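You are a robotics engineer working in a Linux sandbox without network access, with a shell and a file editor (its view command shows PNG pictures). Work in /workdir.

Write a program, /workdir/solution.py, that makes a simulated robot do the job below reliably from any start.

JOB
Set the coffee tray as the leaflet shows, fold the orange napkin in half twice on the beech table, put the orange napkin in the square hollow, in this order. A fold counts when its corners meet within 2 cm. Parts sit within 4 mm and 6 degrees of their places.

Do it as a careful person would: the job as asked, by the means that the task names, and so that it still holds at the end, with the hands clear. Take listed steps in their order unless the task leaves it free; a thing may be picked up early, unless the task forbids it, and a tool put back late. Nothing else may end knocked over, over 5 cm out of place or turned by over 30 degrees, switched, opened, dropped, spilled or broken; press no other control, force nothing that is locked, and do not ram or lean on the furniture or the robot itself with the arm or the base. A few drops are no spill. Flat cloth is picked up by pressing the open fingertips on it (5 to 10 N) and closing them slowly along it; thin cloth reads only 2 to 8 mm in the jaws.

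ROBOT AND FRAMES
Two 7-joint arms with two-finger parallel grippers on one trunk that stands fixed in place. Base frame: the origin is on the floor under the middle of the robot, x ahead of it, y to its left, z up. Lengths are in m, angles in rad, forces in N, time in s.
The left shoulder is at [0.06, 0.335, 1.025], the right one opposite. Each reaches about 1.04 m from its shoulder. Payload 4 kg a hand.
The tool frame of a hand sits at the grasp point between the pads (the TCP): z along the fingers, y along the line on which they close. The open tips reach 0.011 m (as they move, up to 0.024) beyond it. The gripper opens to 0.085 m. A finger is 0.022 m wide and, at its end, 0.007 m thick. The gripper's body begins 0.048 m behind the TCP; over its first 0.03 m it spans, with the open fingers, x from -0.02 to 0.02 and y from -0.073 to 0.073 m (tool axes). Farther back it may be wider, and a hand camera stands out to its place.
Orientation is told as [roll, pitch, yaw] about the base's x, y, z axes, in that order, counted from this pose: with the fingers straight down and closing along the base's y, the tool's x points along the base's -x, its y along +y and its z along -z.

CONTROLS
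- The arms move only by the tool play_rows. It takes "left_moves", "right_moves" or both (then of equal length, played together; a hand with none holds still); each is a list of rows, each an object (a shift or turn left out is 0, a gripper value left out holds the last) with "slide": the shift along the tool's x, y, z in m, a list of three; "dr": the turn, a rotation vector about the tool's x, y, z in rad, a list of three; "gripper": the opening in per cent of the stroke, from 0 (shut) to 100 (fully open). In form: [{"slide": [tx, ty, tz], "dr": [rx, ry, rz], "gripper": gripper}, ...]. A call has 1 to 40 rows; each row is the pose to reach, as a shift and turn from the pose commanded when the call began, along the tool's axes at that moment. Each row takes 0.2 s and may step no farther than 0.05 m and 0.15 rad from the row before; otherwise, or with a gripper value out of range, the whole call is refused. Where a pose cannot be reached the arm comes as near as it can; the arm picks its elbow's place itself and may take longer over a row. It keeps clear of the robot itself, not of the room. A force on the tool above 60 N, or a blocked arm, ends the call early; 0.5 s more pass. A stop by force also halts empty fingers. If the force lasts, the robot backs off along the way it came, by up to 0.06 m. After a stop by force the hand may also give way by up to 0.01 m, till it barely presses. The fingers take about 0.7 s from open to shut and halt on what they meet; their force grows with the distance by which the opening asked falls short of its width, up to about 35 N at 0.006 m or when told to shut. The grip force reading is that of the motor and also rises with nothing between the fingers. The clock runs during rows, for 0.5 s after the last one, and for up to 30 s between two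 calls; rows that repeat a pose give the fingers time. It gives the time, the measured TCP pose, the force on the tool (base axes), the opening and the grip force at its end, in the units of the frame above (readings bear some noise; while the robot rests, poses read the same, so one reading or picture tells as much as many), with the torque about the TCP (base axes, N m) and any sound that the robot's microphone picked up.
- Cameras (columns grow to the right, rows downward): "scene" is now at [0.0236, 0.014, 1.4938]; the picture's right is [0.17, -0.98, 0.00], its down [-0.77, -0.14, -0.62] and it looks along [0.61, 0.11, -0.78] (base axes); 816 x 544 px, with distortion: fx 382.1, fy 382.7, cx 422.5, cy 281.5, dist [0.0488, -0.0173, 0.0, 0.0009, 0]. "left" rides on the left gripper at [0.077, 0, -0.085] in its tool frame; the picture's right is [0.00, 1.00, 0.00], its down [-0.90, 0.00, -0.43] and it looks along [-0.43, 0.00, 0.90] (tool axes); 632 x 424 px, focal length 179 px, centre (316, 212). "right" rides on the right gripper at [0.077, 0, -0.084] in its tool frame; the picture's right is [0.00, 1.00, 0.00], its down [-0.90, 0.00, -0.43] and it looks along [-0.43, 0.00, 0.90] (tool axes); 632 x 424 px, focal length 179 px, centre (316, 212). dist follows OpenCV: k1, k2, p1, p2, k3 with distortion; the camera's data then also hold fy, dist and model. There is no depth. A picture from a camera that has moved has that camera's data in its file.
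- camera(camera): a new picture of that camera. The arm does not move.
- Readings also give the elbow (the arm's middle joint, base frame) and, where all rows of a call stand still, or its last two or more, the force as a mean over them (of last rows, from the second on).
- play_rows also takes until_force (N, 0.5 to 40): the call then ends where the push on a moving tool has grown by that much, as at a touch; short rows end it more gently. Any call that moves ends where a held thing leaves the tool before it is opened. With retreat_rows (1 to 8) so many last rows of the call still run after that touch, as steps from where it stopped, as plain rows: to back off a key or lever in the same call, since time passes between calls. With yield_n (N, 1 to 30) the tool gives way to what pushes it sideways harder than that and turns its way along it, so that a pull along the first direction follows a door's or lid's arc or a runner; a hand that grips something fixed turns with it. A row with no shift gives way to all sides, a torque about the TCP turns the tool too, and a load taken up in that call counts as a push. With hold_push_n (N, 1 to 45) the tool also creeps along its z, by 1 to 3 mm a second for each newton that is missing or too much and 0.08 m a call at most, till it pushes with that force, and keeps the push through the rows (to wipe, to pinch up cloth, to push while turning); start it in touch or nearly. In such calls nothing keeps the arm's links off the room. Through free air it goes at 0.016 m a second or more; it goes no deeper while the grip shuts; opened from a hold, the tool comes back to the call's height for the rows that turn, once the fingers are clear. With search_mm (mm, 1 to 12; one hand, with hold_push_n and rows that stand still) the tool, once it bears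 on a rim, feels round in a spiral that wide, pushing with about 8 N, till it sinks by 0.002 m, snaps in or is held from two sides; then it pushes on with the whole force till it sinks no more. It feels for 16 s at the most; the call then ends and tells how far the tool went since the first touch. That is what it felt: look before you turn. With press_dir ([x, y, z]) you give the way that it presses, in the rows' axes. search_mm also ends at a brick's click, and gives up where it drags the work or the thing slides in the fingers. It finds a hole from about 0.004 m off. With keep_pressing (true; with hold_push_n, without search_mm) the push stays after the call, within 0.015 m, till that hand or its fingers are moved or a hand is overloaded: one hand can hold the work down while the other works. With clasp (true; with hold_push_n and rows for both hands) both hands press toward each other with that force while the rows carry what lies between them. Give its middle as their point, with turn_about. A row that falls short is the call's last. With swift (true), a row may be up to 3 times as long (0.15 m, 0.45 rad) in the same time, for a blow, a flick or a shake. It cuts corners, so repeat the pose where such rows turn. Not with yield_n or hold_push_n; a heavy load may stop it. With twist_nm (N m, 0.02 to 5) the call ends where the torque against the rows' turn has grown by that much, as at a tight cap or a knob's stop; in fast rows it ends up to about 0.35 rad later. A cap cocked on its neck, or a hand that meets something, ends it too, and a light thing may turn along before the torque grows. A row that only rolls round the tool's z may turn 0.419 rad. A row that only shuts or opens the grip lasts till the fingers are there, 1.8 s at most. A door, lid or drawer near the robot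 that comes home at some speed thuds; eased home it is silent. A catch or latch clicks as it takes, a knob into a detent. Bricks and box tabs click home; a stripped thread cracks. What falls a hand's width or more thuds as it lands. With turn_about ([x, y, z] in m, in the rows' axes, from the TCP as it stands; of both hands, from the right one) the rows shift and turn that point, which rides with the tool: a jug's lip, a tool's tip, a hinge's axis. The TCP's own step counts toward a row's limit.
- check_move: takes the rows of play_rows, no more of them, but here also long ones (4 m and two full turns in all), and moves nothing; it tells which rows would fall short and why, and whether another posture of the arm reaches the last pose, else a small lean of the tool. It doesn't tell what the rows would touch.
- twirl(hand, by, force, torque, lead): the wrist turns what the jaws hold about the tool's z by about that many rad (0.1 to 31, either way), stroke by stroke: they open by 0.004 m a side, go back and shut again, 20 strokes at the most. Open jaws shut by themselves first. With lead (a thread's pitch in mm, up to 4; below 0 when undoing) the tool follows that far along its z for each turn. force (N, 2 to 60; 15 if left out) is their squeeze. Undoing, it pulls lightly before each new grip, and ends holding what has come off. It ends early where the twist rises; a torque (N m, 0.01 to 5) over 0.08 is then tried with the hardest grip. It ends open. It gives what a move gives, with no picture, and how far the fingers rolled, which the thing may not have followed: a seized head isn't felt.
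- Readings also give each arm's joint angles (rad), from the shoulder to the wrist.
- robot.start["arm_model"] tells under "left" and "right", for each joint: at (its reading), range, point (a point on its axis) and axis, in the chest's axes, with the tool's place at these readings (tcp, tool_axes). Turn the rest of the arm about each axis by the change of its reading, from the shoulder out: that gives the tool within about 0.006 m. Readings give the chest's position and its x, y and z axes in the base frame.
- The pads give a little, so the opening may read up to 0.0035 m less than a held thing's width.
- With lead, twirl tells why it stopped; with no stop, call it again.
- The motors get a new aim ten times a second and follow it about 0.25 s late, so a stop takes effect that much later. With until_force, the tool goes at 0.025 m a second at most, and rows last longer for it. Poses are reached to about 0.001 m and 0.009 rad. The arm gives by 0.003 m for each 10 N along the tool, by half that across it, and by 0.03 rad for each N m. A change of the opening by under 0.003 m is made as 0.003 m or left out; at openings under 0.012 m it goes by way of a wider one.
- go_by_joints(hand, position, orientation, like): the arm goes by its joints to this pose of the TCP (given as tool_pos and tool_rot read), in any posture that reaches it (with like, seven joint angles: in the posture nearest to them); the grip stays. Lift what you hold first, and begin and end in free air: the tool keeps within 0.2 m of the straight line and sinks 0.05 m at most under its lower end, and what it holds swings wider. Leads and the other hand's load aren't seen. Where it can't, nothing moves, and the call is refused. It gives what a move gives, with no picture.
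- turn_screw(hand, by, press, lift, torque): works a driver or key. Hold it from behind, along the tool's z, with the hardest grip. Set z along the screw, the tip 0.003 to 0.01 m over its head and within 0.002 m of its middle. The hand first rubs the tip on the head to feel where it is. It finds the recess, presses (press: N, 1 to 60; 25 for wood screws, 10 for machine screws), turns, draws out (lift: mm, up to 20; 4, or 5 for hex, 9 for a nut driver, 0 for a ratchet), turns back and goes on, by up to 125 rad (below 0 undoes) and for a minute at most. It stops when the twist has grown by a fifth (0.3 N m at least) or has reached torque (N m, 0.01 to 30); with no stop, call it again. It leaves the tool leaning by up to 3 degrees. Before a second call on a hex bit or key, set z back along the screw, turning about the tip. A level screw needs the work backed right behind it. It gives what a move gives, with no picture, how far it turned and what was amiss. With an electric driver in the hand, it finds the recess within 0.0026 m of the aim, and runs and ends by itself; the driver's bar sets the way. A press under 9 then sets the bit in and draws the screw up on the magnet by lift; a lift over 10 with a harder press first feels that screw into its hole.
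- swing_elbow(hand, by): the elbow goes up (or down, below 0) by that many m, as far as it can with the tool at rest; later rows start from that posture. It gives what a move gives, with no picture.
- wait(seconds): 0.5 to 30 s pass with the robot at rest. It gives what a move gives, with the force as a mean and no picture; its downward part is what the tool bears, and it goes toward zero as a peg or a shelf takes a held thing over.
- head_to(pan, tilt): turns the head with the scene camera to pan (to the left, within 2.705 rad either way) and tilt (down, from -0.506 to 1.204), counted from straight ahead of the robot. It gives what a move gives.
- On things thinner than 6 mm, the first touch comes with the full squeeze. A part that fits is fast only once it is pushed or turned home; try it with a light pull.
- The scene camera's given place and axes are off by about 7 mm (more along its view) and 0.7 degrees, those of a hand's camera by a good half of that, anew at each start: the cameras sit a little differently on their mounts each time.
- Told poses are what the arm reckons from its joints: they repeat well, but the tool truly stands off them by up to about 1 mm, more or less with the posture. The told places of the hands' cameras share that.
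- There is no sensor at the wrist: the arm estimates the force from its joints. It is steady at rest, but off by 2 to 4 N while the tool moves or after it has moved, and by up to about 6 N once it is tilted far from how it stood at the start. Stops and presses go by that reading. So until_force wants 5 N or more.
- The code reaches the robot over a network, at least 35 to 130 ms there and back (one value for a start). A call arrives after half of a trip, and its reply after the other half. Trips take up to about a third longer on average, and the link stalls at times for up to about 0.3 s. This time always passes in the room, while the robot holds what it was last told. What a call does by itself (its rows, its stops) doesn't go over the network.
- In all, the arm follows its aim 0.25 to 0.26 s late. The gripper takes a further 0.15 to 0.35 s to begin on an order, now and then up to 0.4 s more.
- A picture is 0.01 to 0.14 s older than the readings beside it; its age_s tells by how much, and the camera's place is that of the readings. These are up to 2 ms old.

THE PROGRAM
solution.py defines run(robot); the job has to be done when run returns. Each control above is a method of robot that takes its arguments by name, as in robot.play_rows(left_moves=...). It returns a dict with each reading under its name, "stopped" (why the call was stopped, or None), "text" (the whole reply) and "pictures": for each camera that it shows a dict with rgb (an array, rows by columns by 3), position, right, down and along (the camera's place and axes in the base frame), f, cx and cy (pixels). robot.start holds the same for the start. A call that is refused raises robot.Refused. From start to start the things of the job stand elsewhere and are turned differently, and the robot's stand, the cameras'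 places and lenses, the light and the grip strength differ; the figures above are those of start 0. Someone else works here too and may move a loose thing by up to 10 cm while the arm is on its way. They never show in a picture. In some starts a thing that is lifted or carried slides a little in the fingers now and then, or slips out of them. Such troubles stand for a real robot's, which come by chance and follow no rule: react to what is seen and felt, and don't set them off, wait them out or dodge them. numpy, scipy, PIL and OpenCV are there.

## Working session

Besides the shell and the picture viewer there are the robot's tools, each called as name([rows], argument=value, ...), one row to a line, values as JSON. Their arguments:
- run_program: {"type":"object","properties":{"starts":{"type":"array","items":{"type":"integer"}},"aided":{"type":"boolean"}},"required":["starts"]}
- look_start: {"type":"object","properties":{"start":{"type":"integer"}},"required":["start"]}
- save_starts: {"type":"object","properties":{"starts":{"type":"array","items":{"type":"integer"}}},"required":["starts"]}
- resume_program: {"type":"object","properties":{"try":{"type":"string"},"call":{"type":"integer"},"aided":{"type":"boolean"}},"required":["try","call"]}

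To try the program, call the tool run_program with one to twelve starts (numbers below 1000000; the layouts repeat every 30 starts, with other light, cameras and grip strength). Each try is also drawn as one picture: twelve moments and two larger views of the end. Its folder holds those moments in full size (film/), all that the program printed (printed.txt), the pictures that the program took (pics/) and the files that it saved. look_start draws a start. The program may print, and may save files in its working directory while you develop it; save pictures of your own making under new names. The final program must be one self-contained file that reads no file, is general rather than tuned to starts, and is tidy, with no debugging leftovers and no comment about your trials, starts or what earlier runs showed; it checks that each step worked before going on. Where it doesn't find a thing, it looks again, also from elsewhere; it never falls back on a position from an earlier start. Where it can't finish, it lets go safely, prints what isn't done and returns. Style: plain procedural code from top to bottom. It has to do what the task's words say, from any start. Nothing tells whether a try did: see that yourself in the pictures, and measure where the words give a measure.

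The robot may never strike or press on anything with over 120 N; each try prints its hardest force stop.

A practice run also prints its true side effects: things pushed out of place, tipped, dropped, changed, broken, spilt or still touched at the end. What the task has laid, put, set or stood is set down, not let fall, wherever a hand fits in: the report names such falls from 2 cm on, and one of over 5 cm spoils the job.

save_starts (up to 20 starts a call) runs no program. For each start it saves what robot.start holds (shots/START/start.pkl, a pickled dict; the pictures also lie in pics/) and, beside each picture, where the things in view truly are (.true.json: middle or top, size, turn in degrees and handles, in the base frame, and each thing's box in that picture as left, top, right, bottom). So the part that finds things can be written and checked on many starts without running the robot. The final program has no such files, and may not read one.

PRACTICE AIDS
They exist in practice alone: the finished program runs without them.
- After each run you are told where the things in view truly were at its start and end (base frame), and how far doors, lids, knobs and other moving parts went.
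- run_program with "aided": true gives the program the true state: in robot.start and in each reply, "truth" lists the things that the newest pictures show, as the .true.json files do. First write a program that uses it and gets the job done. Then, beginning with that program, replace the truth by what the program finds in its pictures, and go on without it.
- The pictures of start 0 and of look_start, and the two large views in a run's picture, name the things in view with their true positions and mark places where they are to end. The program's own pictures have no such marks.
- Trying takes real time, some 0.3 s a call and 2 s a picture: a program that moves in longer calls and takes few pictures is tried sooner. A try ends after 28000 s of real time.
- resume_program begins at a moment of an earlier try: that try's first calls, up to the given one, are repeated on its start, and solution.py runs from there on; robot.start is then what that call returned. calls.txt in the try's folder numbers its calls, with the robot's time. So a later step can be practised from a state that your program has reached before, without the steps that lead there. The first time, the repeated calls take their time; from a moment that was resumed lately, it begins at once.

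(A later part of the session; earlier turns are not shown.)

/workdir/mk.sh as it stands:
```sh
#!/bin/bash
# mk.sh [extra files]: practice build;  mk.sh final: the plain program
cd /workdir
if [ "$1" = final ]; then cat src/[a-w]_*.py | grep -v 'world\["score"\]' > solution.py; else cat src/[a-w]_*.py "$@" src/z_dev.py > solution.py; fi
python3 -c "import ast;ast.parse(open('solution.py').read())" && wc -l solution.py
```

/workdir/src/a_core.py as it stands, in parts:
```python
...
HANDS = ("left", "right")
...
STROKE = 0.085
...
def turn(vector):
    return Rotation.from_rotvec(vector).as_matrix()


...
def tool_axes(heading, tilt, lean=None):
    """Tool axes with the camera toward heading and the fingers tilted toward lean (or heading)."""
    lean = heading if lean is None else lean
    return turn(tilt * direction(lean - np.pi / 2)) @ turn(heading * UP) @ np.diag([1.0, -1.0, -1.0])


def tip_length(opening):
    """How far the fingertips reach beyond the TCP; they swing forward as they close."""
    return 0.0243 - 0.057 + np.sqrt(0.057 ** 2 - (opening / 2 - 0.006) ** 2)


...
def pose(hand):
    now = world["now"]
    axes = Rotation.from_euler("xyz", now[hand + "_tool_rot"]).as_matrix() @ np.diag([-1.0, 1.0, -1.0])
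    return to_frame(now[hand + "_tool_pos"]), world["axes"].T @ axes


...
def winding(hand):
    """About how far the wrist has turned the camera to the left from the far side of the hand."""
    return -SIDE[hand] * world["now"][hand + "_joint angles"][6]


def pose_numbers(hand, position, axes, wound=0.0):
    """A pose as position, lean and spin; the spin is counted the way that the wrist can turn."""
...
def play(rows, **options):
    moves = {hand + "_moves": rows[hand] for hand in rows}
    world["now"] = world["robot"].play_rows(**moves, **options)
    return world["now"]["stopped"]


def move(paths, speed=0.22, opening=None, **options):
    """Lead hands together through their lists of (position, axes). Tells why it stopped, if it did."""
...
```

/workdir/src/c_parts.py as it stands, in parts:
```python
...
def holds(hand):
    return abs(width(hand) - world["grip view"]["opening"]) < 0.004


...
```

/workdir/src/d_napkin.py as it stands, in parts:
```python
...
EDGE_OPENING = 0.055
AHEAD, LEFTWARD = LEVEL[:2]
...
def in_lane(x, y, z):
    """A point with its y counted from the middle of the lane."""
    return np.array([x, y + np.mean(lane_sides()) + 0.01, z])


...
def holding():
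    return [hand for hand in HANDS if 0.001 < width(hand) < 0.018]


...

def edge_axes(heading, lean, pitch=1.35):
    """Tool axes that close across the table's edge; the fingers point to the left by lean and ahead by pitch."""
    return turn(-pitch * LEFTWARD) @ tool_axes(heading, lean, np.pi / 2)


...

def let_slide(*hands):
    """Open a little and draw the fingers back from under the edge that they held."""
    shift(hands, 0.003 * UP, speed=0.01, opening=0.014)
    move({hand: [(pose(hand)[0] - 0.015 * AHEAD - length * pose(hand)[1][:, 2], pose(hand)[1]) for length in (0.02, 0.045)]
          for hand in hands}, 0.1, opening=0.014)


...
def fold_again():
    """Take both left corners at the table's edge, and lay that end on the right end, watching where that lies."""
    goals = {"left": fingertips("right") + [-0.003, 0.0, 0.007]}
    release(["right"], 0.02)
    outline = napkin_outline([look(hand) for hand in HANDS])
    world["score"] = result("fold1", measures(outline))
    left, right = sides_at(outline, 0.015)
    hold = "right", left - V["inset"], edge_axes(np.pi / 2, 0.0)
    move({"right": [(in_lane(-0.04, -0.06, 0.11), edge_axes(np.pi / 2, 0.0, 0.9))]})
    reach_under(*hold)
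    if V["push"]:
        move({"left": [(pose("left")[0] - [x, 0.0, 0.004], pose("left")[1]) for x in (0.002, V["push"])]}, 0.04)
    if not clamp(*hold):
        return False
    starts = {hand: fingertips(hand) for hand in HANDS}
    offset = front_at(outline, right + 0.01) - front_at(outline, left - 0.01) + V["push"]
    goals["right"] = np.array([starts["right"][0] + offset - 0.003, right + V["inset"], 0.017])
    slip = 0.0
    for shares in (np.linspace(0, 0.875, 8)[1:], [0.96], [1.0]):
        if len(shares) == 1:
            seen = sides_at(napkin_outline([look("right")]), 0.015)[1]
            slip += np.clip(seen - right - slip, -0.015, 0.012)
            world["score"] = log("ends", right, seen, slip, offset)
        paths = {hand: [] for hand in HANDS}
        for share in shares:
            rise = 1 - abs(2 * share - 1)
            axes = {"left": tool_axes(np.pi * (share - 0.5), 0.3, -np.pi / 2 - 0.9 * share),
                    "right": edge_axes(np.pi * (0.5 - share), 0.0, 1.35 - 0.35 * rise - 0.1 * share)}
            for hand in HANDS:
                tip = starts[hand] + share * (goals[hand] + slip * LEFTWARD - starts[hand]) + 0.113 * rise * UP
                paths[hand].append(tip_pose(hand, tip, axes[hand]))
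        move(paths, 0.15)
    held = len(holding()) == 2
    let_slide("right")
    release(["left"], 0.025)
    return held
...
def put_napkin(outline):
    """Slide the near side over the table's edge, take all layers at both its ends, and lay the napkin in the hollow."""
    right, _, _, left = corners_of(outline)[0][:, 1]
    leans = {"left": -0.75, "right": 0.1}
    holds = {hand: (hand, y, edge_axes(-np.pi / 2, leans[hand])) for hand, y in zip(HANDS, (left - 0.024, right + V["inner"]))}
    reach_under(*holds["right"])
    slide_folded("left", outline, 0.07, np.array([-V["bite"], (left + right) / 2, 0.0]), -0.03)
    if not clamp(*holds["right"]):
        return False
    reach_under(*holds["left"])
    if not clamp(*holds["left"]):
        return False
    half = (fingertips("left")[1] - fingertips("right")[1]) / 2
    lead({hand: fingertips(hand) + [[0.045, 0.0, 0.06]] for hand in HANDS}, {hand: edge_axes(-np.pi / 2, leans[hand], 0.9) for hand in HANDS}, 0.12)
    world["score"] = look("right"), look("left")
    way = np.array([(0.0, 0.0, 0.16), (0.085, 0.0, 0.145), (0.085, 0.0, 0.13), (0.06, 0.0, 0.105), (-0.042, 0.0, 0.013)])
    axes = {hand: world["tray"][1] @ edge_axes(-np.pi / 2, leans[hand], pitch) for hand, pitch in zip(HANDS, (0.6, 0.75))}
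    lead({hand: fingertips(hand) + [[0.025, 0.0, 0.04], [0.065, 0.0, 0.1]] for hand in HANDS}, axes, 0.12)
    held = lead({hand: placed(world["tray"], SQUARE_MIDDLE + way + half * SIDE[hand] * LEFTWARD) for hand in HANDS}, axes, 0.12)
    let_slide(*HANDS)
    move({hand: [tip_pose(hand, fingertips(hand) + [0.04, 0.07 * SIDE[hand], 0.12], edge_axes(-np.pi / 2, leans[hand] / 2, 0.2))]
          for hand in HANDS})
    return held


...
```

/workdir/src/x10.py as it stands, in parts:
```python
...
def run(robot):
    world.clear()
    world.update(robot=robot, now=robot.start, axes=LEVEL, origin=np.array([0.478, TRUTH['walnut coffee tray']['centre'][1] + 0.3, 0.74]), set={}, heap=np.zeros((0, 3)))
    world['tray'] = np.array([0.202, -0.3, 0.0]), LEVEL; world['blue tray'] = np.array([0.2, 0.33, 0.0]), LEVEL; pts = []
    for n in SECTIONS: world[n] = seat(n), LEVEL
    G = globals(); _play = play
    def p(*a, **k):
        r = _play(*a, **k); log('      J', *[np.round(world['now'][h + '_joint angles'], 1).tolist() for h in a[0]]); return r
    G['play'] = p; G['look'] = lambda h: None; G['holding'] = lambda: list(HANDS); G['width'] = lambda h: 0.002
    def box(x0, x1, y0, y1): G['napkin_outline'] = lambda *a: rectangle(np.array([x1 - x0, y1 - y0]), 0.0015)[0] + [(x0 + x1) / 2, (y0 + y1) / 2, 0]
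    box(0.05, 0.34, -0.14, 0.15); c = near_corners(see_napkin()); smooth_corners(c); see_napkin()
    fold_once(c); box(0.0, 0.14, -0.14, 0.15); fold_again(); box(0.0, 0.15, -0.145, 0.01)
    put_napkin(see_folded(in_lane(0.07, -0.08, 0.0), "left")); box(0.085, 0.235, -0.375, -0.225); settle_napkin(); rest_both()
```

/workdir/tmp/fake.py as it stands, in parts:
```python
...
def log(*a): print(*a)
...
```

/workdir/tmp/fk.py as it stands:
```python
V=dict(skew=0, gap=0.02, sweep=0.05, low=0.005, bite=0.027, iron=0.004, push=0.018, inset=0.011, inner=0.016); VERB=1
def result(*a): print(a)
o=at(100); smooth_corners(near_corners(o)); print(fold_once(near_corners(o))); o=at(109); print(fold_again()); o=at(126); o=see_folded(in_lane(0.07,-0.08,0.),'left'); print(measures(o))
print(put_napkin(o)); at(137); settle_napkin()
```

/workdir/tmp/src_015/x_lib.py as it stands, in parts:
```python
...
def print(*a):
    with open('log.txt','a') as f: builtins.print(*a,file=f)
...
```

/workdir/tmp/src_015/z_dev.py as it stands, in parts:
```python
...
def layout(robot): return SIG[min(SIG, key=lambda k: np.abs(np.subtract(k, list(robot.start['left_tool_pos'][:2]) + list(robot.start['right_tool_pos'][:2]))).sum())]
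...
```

```bash
cd /workdir && for s in 0 19; do grep -v TRUE runs/029_start$s/log.txt | sed -n '/> fold_again/,/#19/p' | cut -c1-150; done; python3 tmp/jt.py 027 19:95 19:96 19:97 19:99 19:100 19:106 19:133 19:135 10:154 10:155 10:161 2>&1 | cut -c1-200; cat tmp/jt.py; python3 - <<'EOF'
import pickle,glob
s=pickle.load(open(sorted(glob.glob('shots/*/start.pkl'))[0],'rb')); print(s['arm_model']['right'])
EOF
```

```text
 > fold_again () 
  #10 t40/61  R2 [131.5, -118.5, 34.2] R(h1.57 t0.30) F[0, 3, 0] w19.8 
        J [0.4, 1.0, 0.0, 1.2, -0.4, 0.8, 1.4]
  #11 t41/62  R2 [161.3, -118.3, 34.3] R(h1.57 t0.30) F[0, 0, 1] w19.8 
        J [0.4, 1.0, 0.0, 1.1, -0.4, 0.9, 1.4]
  #12 t42/64  R3 [161.7, -118.9, 95.0] R(h1.57 t0.30) F[0, 2, -1] w40.0 
        J [0.4, 1.0, 0.0, 1.0, -0.4, 1.0, 1.3]
  #13 t48/71  R7 [-40.8, -49.7, 110.2] R(h1.58 t0.90) F[-1, 1, 0] w40.0 
        J [1.5, 0.8, 0.3, 1.9, 1.4, 0.6, -1.0]
  > reach_under (right, 0.1390, R(h1.57 t1.35)) 
   #14 t49/74  R7 [-61.0, 119.8, 82.8] R(h1.57 t1.31) F[2, 2, -2] w54.7 MISS86 right hand out of reach, approached as far as the arm can: row 5 (row 5
         J [1.6, 1.3, 0.3, 1.3, 1.2, 1.1, -0.9]
   #15 t52/78  R13 [-13.4, 138.9, 26.1] R(h1.57 t1.35) F[0, 0, -2] w54.7 
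         J [1.6, 1.4, 0.4, 1.1, 1.2, 1.1, -0.9]
  < reach_under  None  
  #16 t55/81  L4 [106.7, 140.6, 30.6] R(h-1.57 t0.31) F[0, 0, 0] w0.0 
        J [-0.3, 0.9, -0.4, 1.5, 0.0, 0.7, 1.6]
  > clamp (right, 0.1390, R(h1.57 t1.35)) 
   #17 t57/86  R10 [-24.9, 138.6, 6.7] R(h1.57 t1.35) F[1, 1, -2] w0.0 
         J [1.6, 1.5, 0.4, 1.0, 1.2, 1.1, -0.9]
  < clamp  True  
  #18 t65/98  L28 [127.8, -45.3, 96.6] R(h0.78 t0.30) F[-1, 1, 0] w0.0 MISS40 R28 [-10.3, -52.8, 95.6] R(h-1.05 t1.08) F[0, 1, -2] w0.0 MISS58 right h
        J [0.4, 1.0, 0.2, 1.1, -0.5, 1.3, -0.9] [0.6, 1.4, -1.2, 1.9, 2.3, 2.1, -3.1]
  ends -0.14 -0.14 0.0 0.018
  #19 t66/101  L7 [128.0, -52.0, 90.8] R(h0.88 t0.30) F[-1, 1, 0] w0.0 MISS60 R7 [-9.0, -53.0, 95.2] R(h-1.05 t1.08) F[-1, 2, -2] w0.0 MISS89 right ha
 > fold_again () 
  #10 t40/58  R2 [132.2, -119.4, 34.2] R(h1.57 t0.30) F[-1, -2, 1] w19.9 
        J [0.2, 1.0, -0.2, 1.3, -0.2, 0.8, 1.3]
  #11 t41/60  R2 [162.0, -119.7, 33.9] R(h1.57 t0.30) F[-1, -1, 1] w19.9 
        J [0.2, 1.0, -0.2, 1.2, -0.2, 0.9, 1.3]
  #12 t42/61  R3 [161.7, -120.5, 94.2] R(h1.57 t0.30) F[0, -1, 0] w39.9 
        J [0.2, 0.9, -0.2, 1.1, -0.1, 1.0, 1.3]
  #13 t47/68  R7 [-39.7, -47.3, 111.6] R(h1.57 t0.90) F[0, -3, 0] w39.9 
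        J [0.9, 0.8, -0.4, 2.1, 1.7, 1.1, -1.1]
  > reach_under (right, 0.1390, R(h1.57 t1.35)) 
   #14 t49/72  R7 [-63.2, 138.0, -2.0] R(h1.57 t1.35) F[0, -3, 1] w54.8 
         J [1.3, 1.4, -0.2, 1.3, 1.7, 1.5, -1.1]
   #15 t52/75  R9 [-13.4, 138.6, 25.4] R(h1.57 t1.35) F[-1, -2, 0] w54.8 
         J [1.3, 1.4, -0.2, 1.3, 1.8, 1.4, -1.1]
  < reach_under  None  
  #16 t53/77  L4 [106.7, 141.4, 30.8] R(h-1.57 t0.31) F[-2, -1, -1] w0.0 
        J [-0.2, 0.9, -0.5, 1.6, 0.1, 0.7, 1.4]
  > clamp (right, 0.1390, R(h1.57 t1.35)) 
   #17 t56/82  R10 [-24.3, 139.1, 7.1] R(h1.57 t1.34) F[0, -3, -1] w0.0 
         J [1.3, 1.4, -0.2, 1.3, 1.8, 1.4, -1.1]
  < clamp  True  
  #18 t61/91  L28 [127.0, -36.8, 104.1] R(h0.68 t0.30) F[0, 0, -1] w0.0 MISS52 R28 [-10.4, -46.2, 101.0] R(h-0.96 t1.07) F[-1, -2, 1] w0.0 MISS66 righ
        J [0.4, 1.0, 0.1, 1.0, -0.4, 1.3, -0.9] [0.5, 1.4, -1.2, 2.0, 2.2, 2.0, -3.1]
  ends -0.14 -0.14 0.0 0.018
  #19 t62/93  L8 [128.5, -44.4, 98.0] R(h0.78 t0.30) F[-3, 2, 0] w0.0 MISS71 R8 [-9.3, -46.0, 100.7] R(h-0.97 t1.07) F[-1, -1, 1] w0.0 MISS98 right ha
19 95 L [-0.29, 0.93, -0.56, 1.56, 0.21, 0.72, 1.35] [0.38, 0.43, 1.28] R [0.23, 0.92, -0.21, 1.16, -0.15, 0.97, 1.3] [0.39, -0.26, 1.28]
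19 96 L [-0.29, 0.93, -0.56, 1.56, 0.21, 0.72, 1.35] [0.38, 0.43, 1.28] R [1.06, 0.72, -0.17, 2.05, 1.66, 0.92, -1.07] [0.2, -0.09, 1.34]
19 97 L [-0.29, 0.93, -0.56, 1.56, 0.21, 0.72, 1.35] [0.38, 0.43, 1.28] R [1.23, 1.18, -0.17, 1.35, 1.44, 1.01, -0.8] [0.2, 0.03, 1.19]
19 99 L [-0.29, 0.93, -0.56, 1.56, 0.21, 0.72, 1.35] [0.38, 0.43, 1.28] R [1.2, 1.15, -0.18, 1.35, 1.44, 1.02, -0.76] [0.2, 0.02, 1.2]
19 100 L [0.51, 1.1, 0.14, 0.83, -0.41, 1.35, -1.48] [0.39, 0.15, 1.22] R [1.47, 0.85, 0.83, 2.14, 0.92, -0.09, -3.08] [0.1, -0.01, 1.3]
19 106 L [0.57, 1.24, 0.21, 0.6, -0.48, 1.45, -1.97] [0.4, 0.12, 1.16] R [1.34, 0.86, 0.75, 2.22, 0.41, -0.21, -2.9] [0.14, -0.02, 1.3]
19 133 L [0.18, 1.21, -0.74, 2.43, -0.51, -1.36, -1.27] [0.45, 0.27, 1.18] R [1.32, 1.2, 0.84, 2.48, 0.26, -1.09, 0.26] [0.16, 0.05, 1.17]
19 135 L [0.16, 1.14, -0.77, 2.44, -0.55, -1.32, -1.25] [0.44, 0.28, 1.2] R [1.33, 1.13, 0.88, 2.49, 0.31, -1.05, 0.28] [0.16, 0.04, 1.2]
10 154 L [-0.39, 0.9, -0.25, 1.48, -0.13, 0.86, 1.88] [0.36, 0.46, 1.29] R [1.41, 1.48, 0.3, 0.47, 0.67, 1.12, -0.12] [0.13, 0.08, 1.06]
10 155 L [0.44, 1.0, 0.42, 1.1, -0.62, 1.33, -1.12] [0.38, 0.18, 1.25] R [1.53, 0.95, 0.76, 1.72, -0.09, 0.32, -2.23] [0.08, 0.02, 1.27]
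10 161 L [0.51, 1.18, 0.49, 0.81, -0.69, 1.45, -1.66] [0.4, 0.15, 1.18] R [1.39, 0.93, 0.7, 1.87, -0.26, 0.13, -2.34] [0.13, 0.0, 1.27]
exec(open('/workdir/tmp/dev.py').read())
for s in sys.argv[2:]:
    s,*ks=s.split(':'); run=load_run(f'{sys.argv[1]}_start{s}')
    for k in map(int,ks):
        o=run[0][k][2]
        if 'left_joint angles' in o: print(s,k,'L',np.round(o['left_joint angles'],2).tolist(),np.round(o['left_elbow'],2).tolist(),'R',np.round(o['right_joint angles'],2).tolist(),np.round(o['right_elbow'],2).tolist())
{'at': [0.48834, 0.49271, -0.2241, 1.40045, 0.11083, 1.26048, 2.42164], 'range': [[-3.05433, 3.05433], [-2.19911, 2.19911], [-3.05433, 3.05433], [0.03491, 2.53073], [-3.05433, 3.05433], [-2.04204, 2.04204], [-3.05433, 3.05433]], 'point': [[0.06, -0.33, -0.1284], [0.0625, -0.3347, 0.0], [0.1534, -0.2937, 0.1854], [0.2372, -0.2421, 0.3714], [0.3824, -0.1063, 0.3085], [0.4581, -0.0396, 0.2762], [0.4581, -0.0395, 0.1087]], 'axis': [[0.0, 0.0, 1.0], [-0.4691, 0.8831, 0.0], [-0.4177, -0.2219, -0.8811], [-0.6303, 0.7692, 0.1051], [-0.7158, -0.6282, 0.3051], [-0.6597, 0.7515, -0.0002], [-0.0005, -0.0001, 1.0]], 'slides': [False, False, False, False, False, False, False], 'tcp': [0.4581, -0.0394, -0.0333], 'tool_axes': [[-1.0, -0.0004, -0.0005], [-0.0004, 1.0, 0.0001], [0.0005, 0.0001, -1.0]]}
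```

```bash
cd /workdir && python3 - <<'EOF'
s=open('src/d_napkin.py').read()
def rep(a,b,n=1):
    global s
    assert s.count(a)>=1,a
    s=s.replace(a,b)
a=s.index('def edge_axes'); b=s.index('def let_slide')
s=s[:a]+'''def edge_axes(lean, pitch=1.35, heading=np.pi / 2):
    """Tool axes that close across the table's edge; the fingers point to the left by lean and ahead by pitch."""
    return turn(-pitch * LEFTWARD) @ tool_axes(heading, lean, np.pi / 2)


def edge_pose(axes, x, y, z, opening=EDGE_OPENING):
    """The pose that has the front of the lower finger's pad here."""
    across = axes[:, 1] * np.sign(axes[2, 1])
    return [x - 0.011 * abs(axes[0, 0]), y, z] + opening / 2 * across - tip_length(opening) * axes[:, 2], axes


def reach_under(hand, y, lean):
    """Bring the lower finger up along the table's edge, so that it bears whatever sticks out there."""
    move({hand: [edge_pose(edge_axes(lean, pitch), -0.042, y, z) for pitch, z in ((0.9, 0.04), (1.1, -0.034))]},
         opening=EDGE_OPENING)
    way = (-0.0005, -0.032), (-0.0005, -0.024), (-0.005, -0.012), (-0.0005, -0.006)
    move({hand: [edge_pose(edge_axes(lean), x, y, z) for x, z in way]}, 0.06)


def clamp(hand):
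    """Bring the upper finger down on all the layers that the lower one bears. Tells whether it holds them."""
    axes = pose(hand)[1]
    start = edge_pose(axes, 0.0, 0.0, 0.0)[0]
    play({hand: [{"slide": ((edge_pose(axes, 0.0, 0.0, 0.008, opening)[0] - start) @ axes).tolist(),
                  "gripper": 100 * opening / STROKE} for opening in np.linspace(EDGE_OPENING, 0.0, 11)[1:]]})
    return hand in holding()


'''+s[b:]
rep('''    hold = "right", left - V["inset"], edge_axes(np.pi / 2, 0.0)
    move({"right": [(in_lane(-0.04, -0.06, 0.11), edge_axes(np.pi / 2, 0.0, 0.9))]})
    reach_under(*hold)
''','''    move({"right": [(in_lane(-0.03, -0.06, 0.12), edge_axes(0.0, 0.9))]})
    reach_under("right", left - V["inset"], 0.0)
''')
rep('clamp(*hold)','clamp("right")')
rep('edge_axes(np.pi * (0.5 - share), 0.0, 1.35 - 0.35 * rise - 0.1 * share)','edge_axes(0.0, np.interp(share, [0, 0.25, 0.875, 1], [1.2, 0.85, 0.62, V["flat"]]), np.pi * (0.5 - share))')
rep('''    holds = {hand: (hand, y, edge_axes(-np.pi / 2, leans[hand])) for hand, y in zip(HANDS, (left - 0.024, right + V["inner"]))}
    reach_under(*holds["right"])
''','''    reach_under("right", right + V["inner"], leans["right"])
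''')
rep('clamp(*holds["right"])','clamp("right")'); rep('clamp(*holds["left"])','clamp("left")')
rep('reach_under(*holds["left"])','reach_under("left", left - 0.024, leans["left"])')
rep('edge_axes(-np.pi / 2, leans','edge_axes(leans')
open('src/d_napkin.py','w').write(s)
s=open('src/x10.py').read()
rep("TRUTH['walnut coffee tray']['centre'][1] + 0.3","{0: 0.13, 10: 0.23, 19: 0.08, 11: 0.18}[layout(robot)]")
rep("inner=0.016","inner=0.016, flat=1.15")
rep("    def box(","""    _ru = reach_under
    def ru(hand, y, lean):
        for l in ((-0.9, -0.75, -0.55, -0.3) if hand == 'left' else ()):
            for pitch in (0.9, 1.35):
                start, frame = pose(hand); a = pose_numbers(hand, start, frame, winding(hand))
                b, c = pose_numbers(hand, *edge_pose(edge_axes(l, 0.9), -0.042, y, 0.04)), pose_numbers(hand, *edge_pose(edge_axes(l, pitch), 0, y, -0.006))
                rows = [{"slide": (frame.T @ (q - start)).tolist(), "dr": Rotation.from_matrix(frame.T @ ax).as_rotvec().tolist()} for q, ax in map(numbers_pose, np.r_[np.linspace(a, b, 16)[1:], np.linspace(b, c, 6)[1:]])]
                log('CHECK', l, pitch, robot.check_move(left_moves=rows)['text'][:300])
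        _ru(hand, y, lean)
    G['reach_under'] = ru
    def box(""")
open('src/x10.py','w').write(s)
EOF
sed -i 's/inner=0.016/inner=0.016, flat=1.15/' tmp/fk.py; ./mk.sh src/x10.py; python3 tmp/fake.py 025_start11 "exec(open('tmp/fk.py').read())" 2>&1 | tail -2
```

```text
1799 solution.py
    r [ 104 -323  132] h0.4 z[0.09 0.03] 
('end', array([0.1515, 0.1455, 0.1548, 0.156 , 0.9796]))
```

run_program(starts=[0,10,19], aided=true)

```text
start 0: the program ran to its end; ended at 154 s after 64 calls; force stops 0; side effects: none; picture: runs/030_start0/film.png
truly, at the start (base frame, m): copper cup holder middle [0.625, 0.381, 0.763], turned -91.0 degrees; porcelain cup middle [0.626, 0.466, 0.765], turned -91.0 degrees; copper dome middle [0.735, 0.38, 0.763], turned -91.0 degrees; teal tumbler middle [0.746, 0.463, 0.781], turned -91.0 degrees; brass sweet dish middle [0.762, 0.544, 0.761], turned -91.0 degrees; pink sweet middle [0.612, 0.547, 0.752], turned -91.0 degrees; brass dish lid middle [0.687, 0.545, 0.76], turned -91.0 degrees; orange napkin middle [0.672, 0.165, 0.762], its own corners [[0.668, 0.162, 0.74], [0.771, 0.199, 0.741], [0.711, 0.127, 0.783], [0.548, 0.16, 0.741]], 22% lying open; beech table top [0.88, 0.13, 0.74], turned -90.0 degrees; square hollow top [0.632, -0.17, 0.748], turned -90.0 degrees; blue cup tray middle [0.686, 0.46, 0.747], turned -91.0 degrees; walnut coffee tray middle [0.68, -0.17, 0.748], turned -90.0 degrees
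truly, at the end (base frame, m): copper cup holder middle [0.625, 0.381, 0.763], turned -91.0 degrees; porcelain cup middle [0.626, 0.466, 0.765], turned -91.0 degrees; copper dome middle [0.735, 0.38, 0.763], turned -91.0 degrees; teal tumbler middle [0.746, 0.463, 0.781], turned -91.0 degrees; brass sweet dish middle [0.762, 0.544, 0.761], turned -91.0 degrees; pink sweet middle [0.612, 0.547, 0.752], turned -91.0 degrees; brass dish lid middle [0.687, 0.545, 0.76], turned -91.0 degrees; orange napkin middle [0.672, 0.165, 0.762], its own corners [[0.668, 0.162, 0.74], [0.771, 0.199, 0.741], [0.711, 0.127, 0.783], [0.548, 0.16, 0.741]], 22% lying open; beech table top [0.88, 0.13, 0.74], turned -90.0 degrees; square hollow top [0.632, -0.17, 0.748], turned -90.0 degrees; blue cup tray middle [0.686, 0.46, 0.747], turned -91.0 degrees; tomato mill crank middle [0.38, -0.798, 0.937], turned to 0.0 degrees (shut 0.0, open 360.0)
truly, parts that move: tomato mill crank turns from 0 (shut) to 360 (open) degrees: 0 at the start, 0 to 0 on the way, 0 at the end
real 170 clock 154.2

start 10: the program ran to its end; ended at 144 s after 63 calls; force stops 0; side effects: none; picture: runs/030_start10/film.png
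truly, at the start (base frame, m): copper cup holder middle [0.615, 0.469, 0.763], turned -152.0 degrees; porcelain cup middle [0.631, 0.56, 0.765], turned -89.0 degrees; copper dome middle [0.743, 0.478, 0.763], turned -89.0 degrees; teal tumbler middle [0.751, 0.561, 0.781], turned -89.0 degrees; brass sweet dish middle [0.764, 0.644, 0.761], turned -89.0 degrees; pink sweet middle [0.614, 0.64, 0.752], turned -89.0 degrees; brass dish lid middle [0.689, 0.642, 0.76], turned -89.0 degrees; orange napkin middle [0.628, 0.19, 0.758], its own corners [[0.615, 0.189, 0.741], [0.704, 0.242, 0.741], [0.628, 0.129, 0.76], [0.492, 0.183, 0.741]], 21% lying open; beech table top [0.88, 0.23, 0.74], turned -90.0 degrees; square hollow top [0.632, -0.07, 0.748], turned -90.0 degrees; blue cup tray middle [0.691, 0.557, 0.747], turned -89.0 degrees
truly, at the end (base frame, m): copper cup holder middle [0.615, 0.469, 0.763], turned -152.0 degrees; porcelain cup middle [0.631, 0.56, 0.765], turned -89.0 degrees; copper dome middle [0.743, 0.478, 0.763], turned -89.0 degrees; teal tumbler middle [0.751, 0.561, 0.781], turned -89.0 degrees; brass sweet dish middle [0.764, 0.644, 0.761], turned -89.0 degrees; pink sweet middle [0.614, 0.64, 0.752], turned -89.0 degrees; brass dish lid middle [0.689, 0.642, 0.76], turned -89.0 degrees; orange napkin middle [0.613, 0.19, 0.755], its own corners [[0.608, 0.194, 0.741], [0.705, 0.241, 0.741], [0.591, 0.125, 0.742], [0.476, 0.172, 0.741]], 23% lying open; beech table top [0.88, 0.23, 0.74], turned -90.0 degrees; square hollow top [0.632, -0.07, 0.748], turned -90.0 degrees; tomato mill crank middle [0.38, -0.698, 0.937], turned to 0.0 degrees (shut 0.0, open 360.0); blue cup tray middle [0.691, 0.557, 0.747], turned -89.0 degrees
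truly, parts that move: tomato mill crank turns from 0 (shut) to 360 (open) degrees: 0 at the start, 0 to 0 on the way, 0 at the end
real 175 clock 143.8

start 19: the program ran to its end; ended at 152 s after 63 calls; force stops 0; side effects: none; picture: runs/030_start19/film.png
truly, at the start (base frame, m): copper cup holder middle [0.604, 0.343, 0.763], turned -95.0 degrees; porcelain cup middle [0.632, 0.421, 0.765], turned -157.0 degrees; copper dome middle [0.713, 0.333, 0.763], turned -95.0 degrees; teal tumbler middle [0.731, 0.415, 0.781], turned -95.0 degrees; brass sweet dish middle [0.753, 0.495, 0.761], turned -95.0 degrees; pink sweet middle [0.604, 0.508, 0.752], turned -95.0 degrees; brass dish lid middle [0.678, 0.502, 0.76], turned -95.0 degrees; orange napkin middle [0.684, 0.075, 0.766], its own corners [[0.687, 0.065, 0.744], [0.787, 0.084, 0.742], [0.694, 0.035, 0.785], [0.566, 0.087, 0.741]], 20% lying open; beech table top [0.88, 0.08, 0.74], turned -90.0 degrees; square hollow top [0.632, -0.22, 0.748], turned -90.0 degrees; blue cup tray middle [0.671, 0.417, 0.747], turned -95.0 degrees; walnut coffee tray middle [0.68, -0.22, 0.748], turned -90.0 degrees
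truly, at the end (base frame, m): copper cup holder middle [0.604, 0.343, 0.763], turned -95.0 degrees; porcelain cup middle [0.632, 0.421, 0.765], turned -157.0 degrees; copper dome middle [0.713, 0.333, 0.763], turned -95.0 degrees; teal tumbler middle [0.731, 0.415, 0.781], turned -95.0 degrees; brass sweet dish middle [0.753, 0.495, 0.761], turned -95.0 degrees; pink sweet middle [0.604, 0.508, 0.752], turned -95.0 degrees; brass dish lid middle [0.678, 0.502, 0.76], turned -95.0 degrees; orange napkin middle [0.684, 0.075, 0.766], its own corners [[0.687, 0.065, 0.744], [0.787, 0.084, 0.742], [0.694, 0.035, 0.785], [0.566, 0.087, 0.741]], 20% lying open; beech table top [0.88, 0.08, 0.74], turned -90.0 degrees; square hollow top [0.632, -0.22, 0.748], turned -90.0 degrees; blue cup tray middle [0.671, 0.417, 0.747], turned -95.0 degrees; tomato mill crank middle [0.38, -0.848, 0.937], turned to 0.0 degrees (shut 0.0, open 360.0); walnut coffee tray middle [0.68, -0.22, 0.748], turned -90.0 degrees
truly, parts that move: tomato mill crank turns from 0 (shut) to 360 (open) degrees: 0 at the start, 0 to 0 on the way, 0 at the end
real 165 clock 151.8
```

```bash
cd /workdir && cat > tmp/kin.sh <<'EOF'
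for d in runs/$1_start*; do echo == $d; grep -v TRUE $d/log.txt | sed -n '/> fold_again/,$p' | sed -e ':a;N;$!ba;s/\n  *J / J/g' | sed 's/ F\[[^]]*\]//g;s/ t[0-9]*\/[0-9]* //;s/hand out of reach, approached as far as the arm can//;s/ (1 is at the shoulder)//g' | grep "${2:-.}" | cut -c1-300; done
EOF
sh tmp/kin.sh 030 'MISS\|CHECK\|Error\|Refus\|row'
```

```text
== runs/030_start0
  #31 L8 [43.2, -70.6, 11.0] R(h-0.02 t0.00) w85.1 MISS8  J[0.6, 0.9, 0.2, 1.5, -0.2, 0.7, -0.3]
  CHECK -0.9 0.9 every row is in reach
  CHECK -0.9 1.35 every row is in reach
  CHECK -0.75 0.9 left hand would fall short: row 13, 14, 15, 16 (row 13: joint 4 at its end; short by 0.004 m and 0.052 rad; another posture of the arm reaches the last pose)
  CHECK -0.75 1.35 left hand would fall short: row 13, 14, 15, 16, 17, 18, 19, 20 (row 13: joint 4 at its end; short by 0.004 m and 0.052 rad; another posture of the arm reaches the last pose)
  CHECK -0.55 0.9 left hand would fall short: row 13, 14, 15, 16, 17, 18, 19, 20 (row 13: joint 4 at its end; short by 0.009 m and 0.14 rad; another posture of the arm reaches the last pose)
  CHECK -0.55 1.35 left hand would fall short: row 13, 14, 15, 16, 17, 18, 19, 20 (row 13: joint 4 at its end; short by 0.009 m and 0.14 rad; another posture of the arm reaches the last pose)
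  CHECK -0.3 0.9 left hand would fall short: row 13, 14, 15, 16, 17, 18, 19, 20 (row 13: joint 4 at its end; short by 0.005 m and 0.087 rad; no clear posture reaches the last pose from here; it does with the tool turned by [0.052, 0.244, -0.052] rad about the base axes)
  CHECK -0.3 1.35 left hand would fall short: row 13, 14, 15, 16, 17, 18, 19, 20 (row 13: joint 4 at its end; short by 0.005 m and 0.087 rad; another posture of the arm reaches the last pose)
   #42 L19 [-27.4, -11.2, 69.2] R(h0.88 t0.91) w55.0 MISS76 left : row 15 (row 15: joint 4 at its end; short by 0.006 m and 0.07 rad) J[-0.6, 1.3, -1.1, 2.5, -0.3, -0.9, -0.3]
   #43 L11 [-25.2, -11.3, 63.7] R(h0.87 t0.95) w55.0 MISS42 left : row 1 (row 1: joint 4 at its end; short by 0.005 m and 0.035 rad) J[-0.7, 1.8, -1.5, 2.5, -0.6, -1.1, 0.2]
   #44 L10 [-25.0, -10.3, 70.0] R(h0.87 t0.95) w44.5 MISS26 left : row 2 (row 2: joint 4 at its end; short by 0.004 m and 0.0 rad) J[-0.7, 1.8, -1.5, 2.5, -0.6, -1.1, 0.2]
  #55 R5 [87.0, -317.6, 18.7] R(h0.00 t0.00) w85.8 MISS8  J[0.4, 0.9, 0.3, 1.6, -0.3, 0.8, -0.0]
  #56 R3 [86.3, -318.3, 63.5] R(h-0.00 t0.00) w84.8 MISS5  J[0.5, 0.8, 0.3, 1.6, -0.3, 0.8, -0.0]
  #60 R5 [127.4, -299.5, 18.7] R(h0.00 t0.01) w85.1 MISS9  J[0.4, 0.9, 0.3, 1.4, -0.3, 0.9, -0.1]
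  #61 R3 [124.8, -299.6, 64.4] R(h-0.01 t0.00) w84.8 MISS5  J[0.5, 0.9, 0.3, 1.4, -0.3, 0.9, -0.1]
== runs/030_start10
   #14 R7 [-45.5, 138.8, 6.5] R(h1.57 t1.08) w54.7 MISS7 right : row 7 (row 7: the arm would meet the robot's body; short by 0.008 m and 0.017 rad) J[1.5, 1.6, 0.4, 0.4, 0.7, 1.2, -0.3]
  #19 L5 [133.4, -92.4, 56.1] R(h1.42 t0.30) w0.0 MISS6 R5 [-4.8, -110.0, 49.1] R(h-1.42 t0.84) w0.0 MISS12 right : row 4 (row 4: the arm would meet the robot's body; short by 0.006 m and 0.07 rad) J[0.4, 1.0, 0.3, 1.1, -0.5, 1.3, -1.3] [1.7, 1.1, 0.8, 1.7, 0.4, 0.2, -3.1]
  #20 L4 [134.1, -96.7, 53.1] R(h1.46 t0.30) w0.0 MISS14 R4 [-4.8, -109.9, 49.0] R(h-1.42 t0.84) w0.0 MISS29 right : row 1 (row 1: the arm would meet the robot's body; short by 0.007 m and 0.087 rad) J[0.4, 1.0, 0.4, 1.0, -0.6, 1.3, -1.4] [1.7, 1.1, 0.8, 1.7, 0.4, 0.2, -3.1]
   #22 R4 [-4.8, -109.6, 52.6] R(h-1.42 t0.84) w13.9 MISS57 right : row 1 (row 1: the arm would meet the robot's body; short by 0.016 m and 0.0 rad) J[1.7, 1.1, 0.8, 1.7, 0.4, 0.2, -3.1]
  #31 L8 [43.9, -70.3, 12.2] R(h-0.02 t0.01) w85.2 MISS6  J[0.4, 0.8, 0.1, 1.7, -0.2, 0.6, -0.2]
  CHECK -0.9 0.9 every row is in reach
  CHECK -0.9 1.35 every row is in reach
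  CHECK -0.75 0.9 every row is in reach
  CHECK -0.75 1.35 every row is in reach
  CHECK -0.55 0.9 left hand would fall short: row 12, 13, 14, 15, 16, 17, 18, 19 (row 12: joint 4 at its end; short by 0.008 m and 0.105 rad; another posture of the arm reaches the last pose)
  CHECK -0.55 1.35 left hand would fall short: row 12, 13, 14, 15, 16, 17, 18, 19, 20 (row 12: joint 4 at its end; short by 0.008 m and 0.105 rad; another posture of the arm reaches the last pose)
  CHECK -0.3 0.9 left hand would fall short: row 11, 12, 13, 14, 15, 16, 17, 18, 19, 20 (row 11: joint 4 at its end; short by 0.004 m and 0.052 rad; no clear posture reaches the last pose from here; it does with the tool turned by [0.052, 0.244, -0.052] rad about the base axes)
  CHECK -0.3 1.35 left hand would fall short: row 11, 12, 13, 14, 15, 16, 17, 18, 19, 20 (row 11: joint 4 at its end; short by 0.004 m and 0.052 rad; no clear posture reaches the last pose from here; it does with the tool turned by [-0.052, 0.0, -0.262] rad about the base axes)
  #55 R5 [86.7, -318.7, 18.7] R(h-0.00 t0.00) w85.2 MISS8  J[0.3, 0.9, -0.2, 1.4, 0.2, 0.8, -0.6]
  #60 R5 [124.4, -300.6, 22.0] R(h-0.00 t0.01) w85.2 MISS6  J[0.4, 1.0, -0.2, 1.2, 0.2, 0.9, -0.6]
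== runs/030_start19
  #31 L8 [43.9, -70.3, 10.9] R(h-0.01 t0.01) w85.3 MISS8  J[0.7, 0.9, 0.1, 1.4, -0.1, 0.8, -0.5]
  CHECK -0.9 0.9 every row is in reach
  CHECK -0.9 1.35 every row is in reach
  CHECK -0.75 0.9 left hand would fall short: row 14, 15, 16 (row 14: joint 4 at its end; short by 0.006 m and 0.087 rad; another posture of the arm reaches the last pose)
  CHECK -0.75 1.35 left hand would fall short: row 14, 15, 16, 17, 18, 19 (row 14: joint 4 at its end; short by 0.006 m and 0.087 rad; another posture of the arm reaches the last pose)
  CHECK -0.55 0.9 left hand would fall short: row 14, 15, 16, 17, 18 (row 14: joint 4 at its end; short by 0.01 m and 0.14 rad; another posture of the arm reaches the last pose)
  CHECK -0.55 1.35 left hand would fall short: row 14, 15, 16, 17, 18, 19, 20 (row 14: joint 4 at its end; short by 0.01 m and 0.14 rad; another posture of the arm reaches the last pose)
  CHECK -0.3 0.9 left hand would fall short: row 15, 16 (row 15: joint 4 at its end; short by 0.008 m and 0.122 rad; another posture of the arm reaches the last pose)
  CHECK -0.3 1.35 left hand would fall short: row 15, 16, 17, 18, 19, 20 (row 15: joint 4 at its end; short by 0.008 m and 0.122 rad; another posture of the arm reaches the last pose)
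   #42 L19 [-30.8, -7.0, 69.3] R(h0.90 t0.97) w55.2 MISS75 left : row 16 (row 16: joint 4 at its end; short by 0.007 m and 0.105 rad) J[-0.5, 1.4, -1.1, 2.5, -0.2, -1.1, -0.5]
  #55 R5 [87.3, -318.8, 21.6] R(h-0.00 t0.00) w84.8 MISS6  J[0.2, 0.8, 0.1, 1.6, -0.1, 0.7, -0.1]
  #60 R5 [124.3, -299.4, 21.5] R(h0.00 t0.00) w84.8 MISS5  J[0.2, 0.9, 0.1, 1.4, -0.1, 0.8, -0.1]
```

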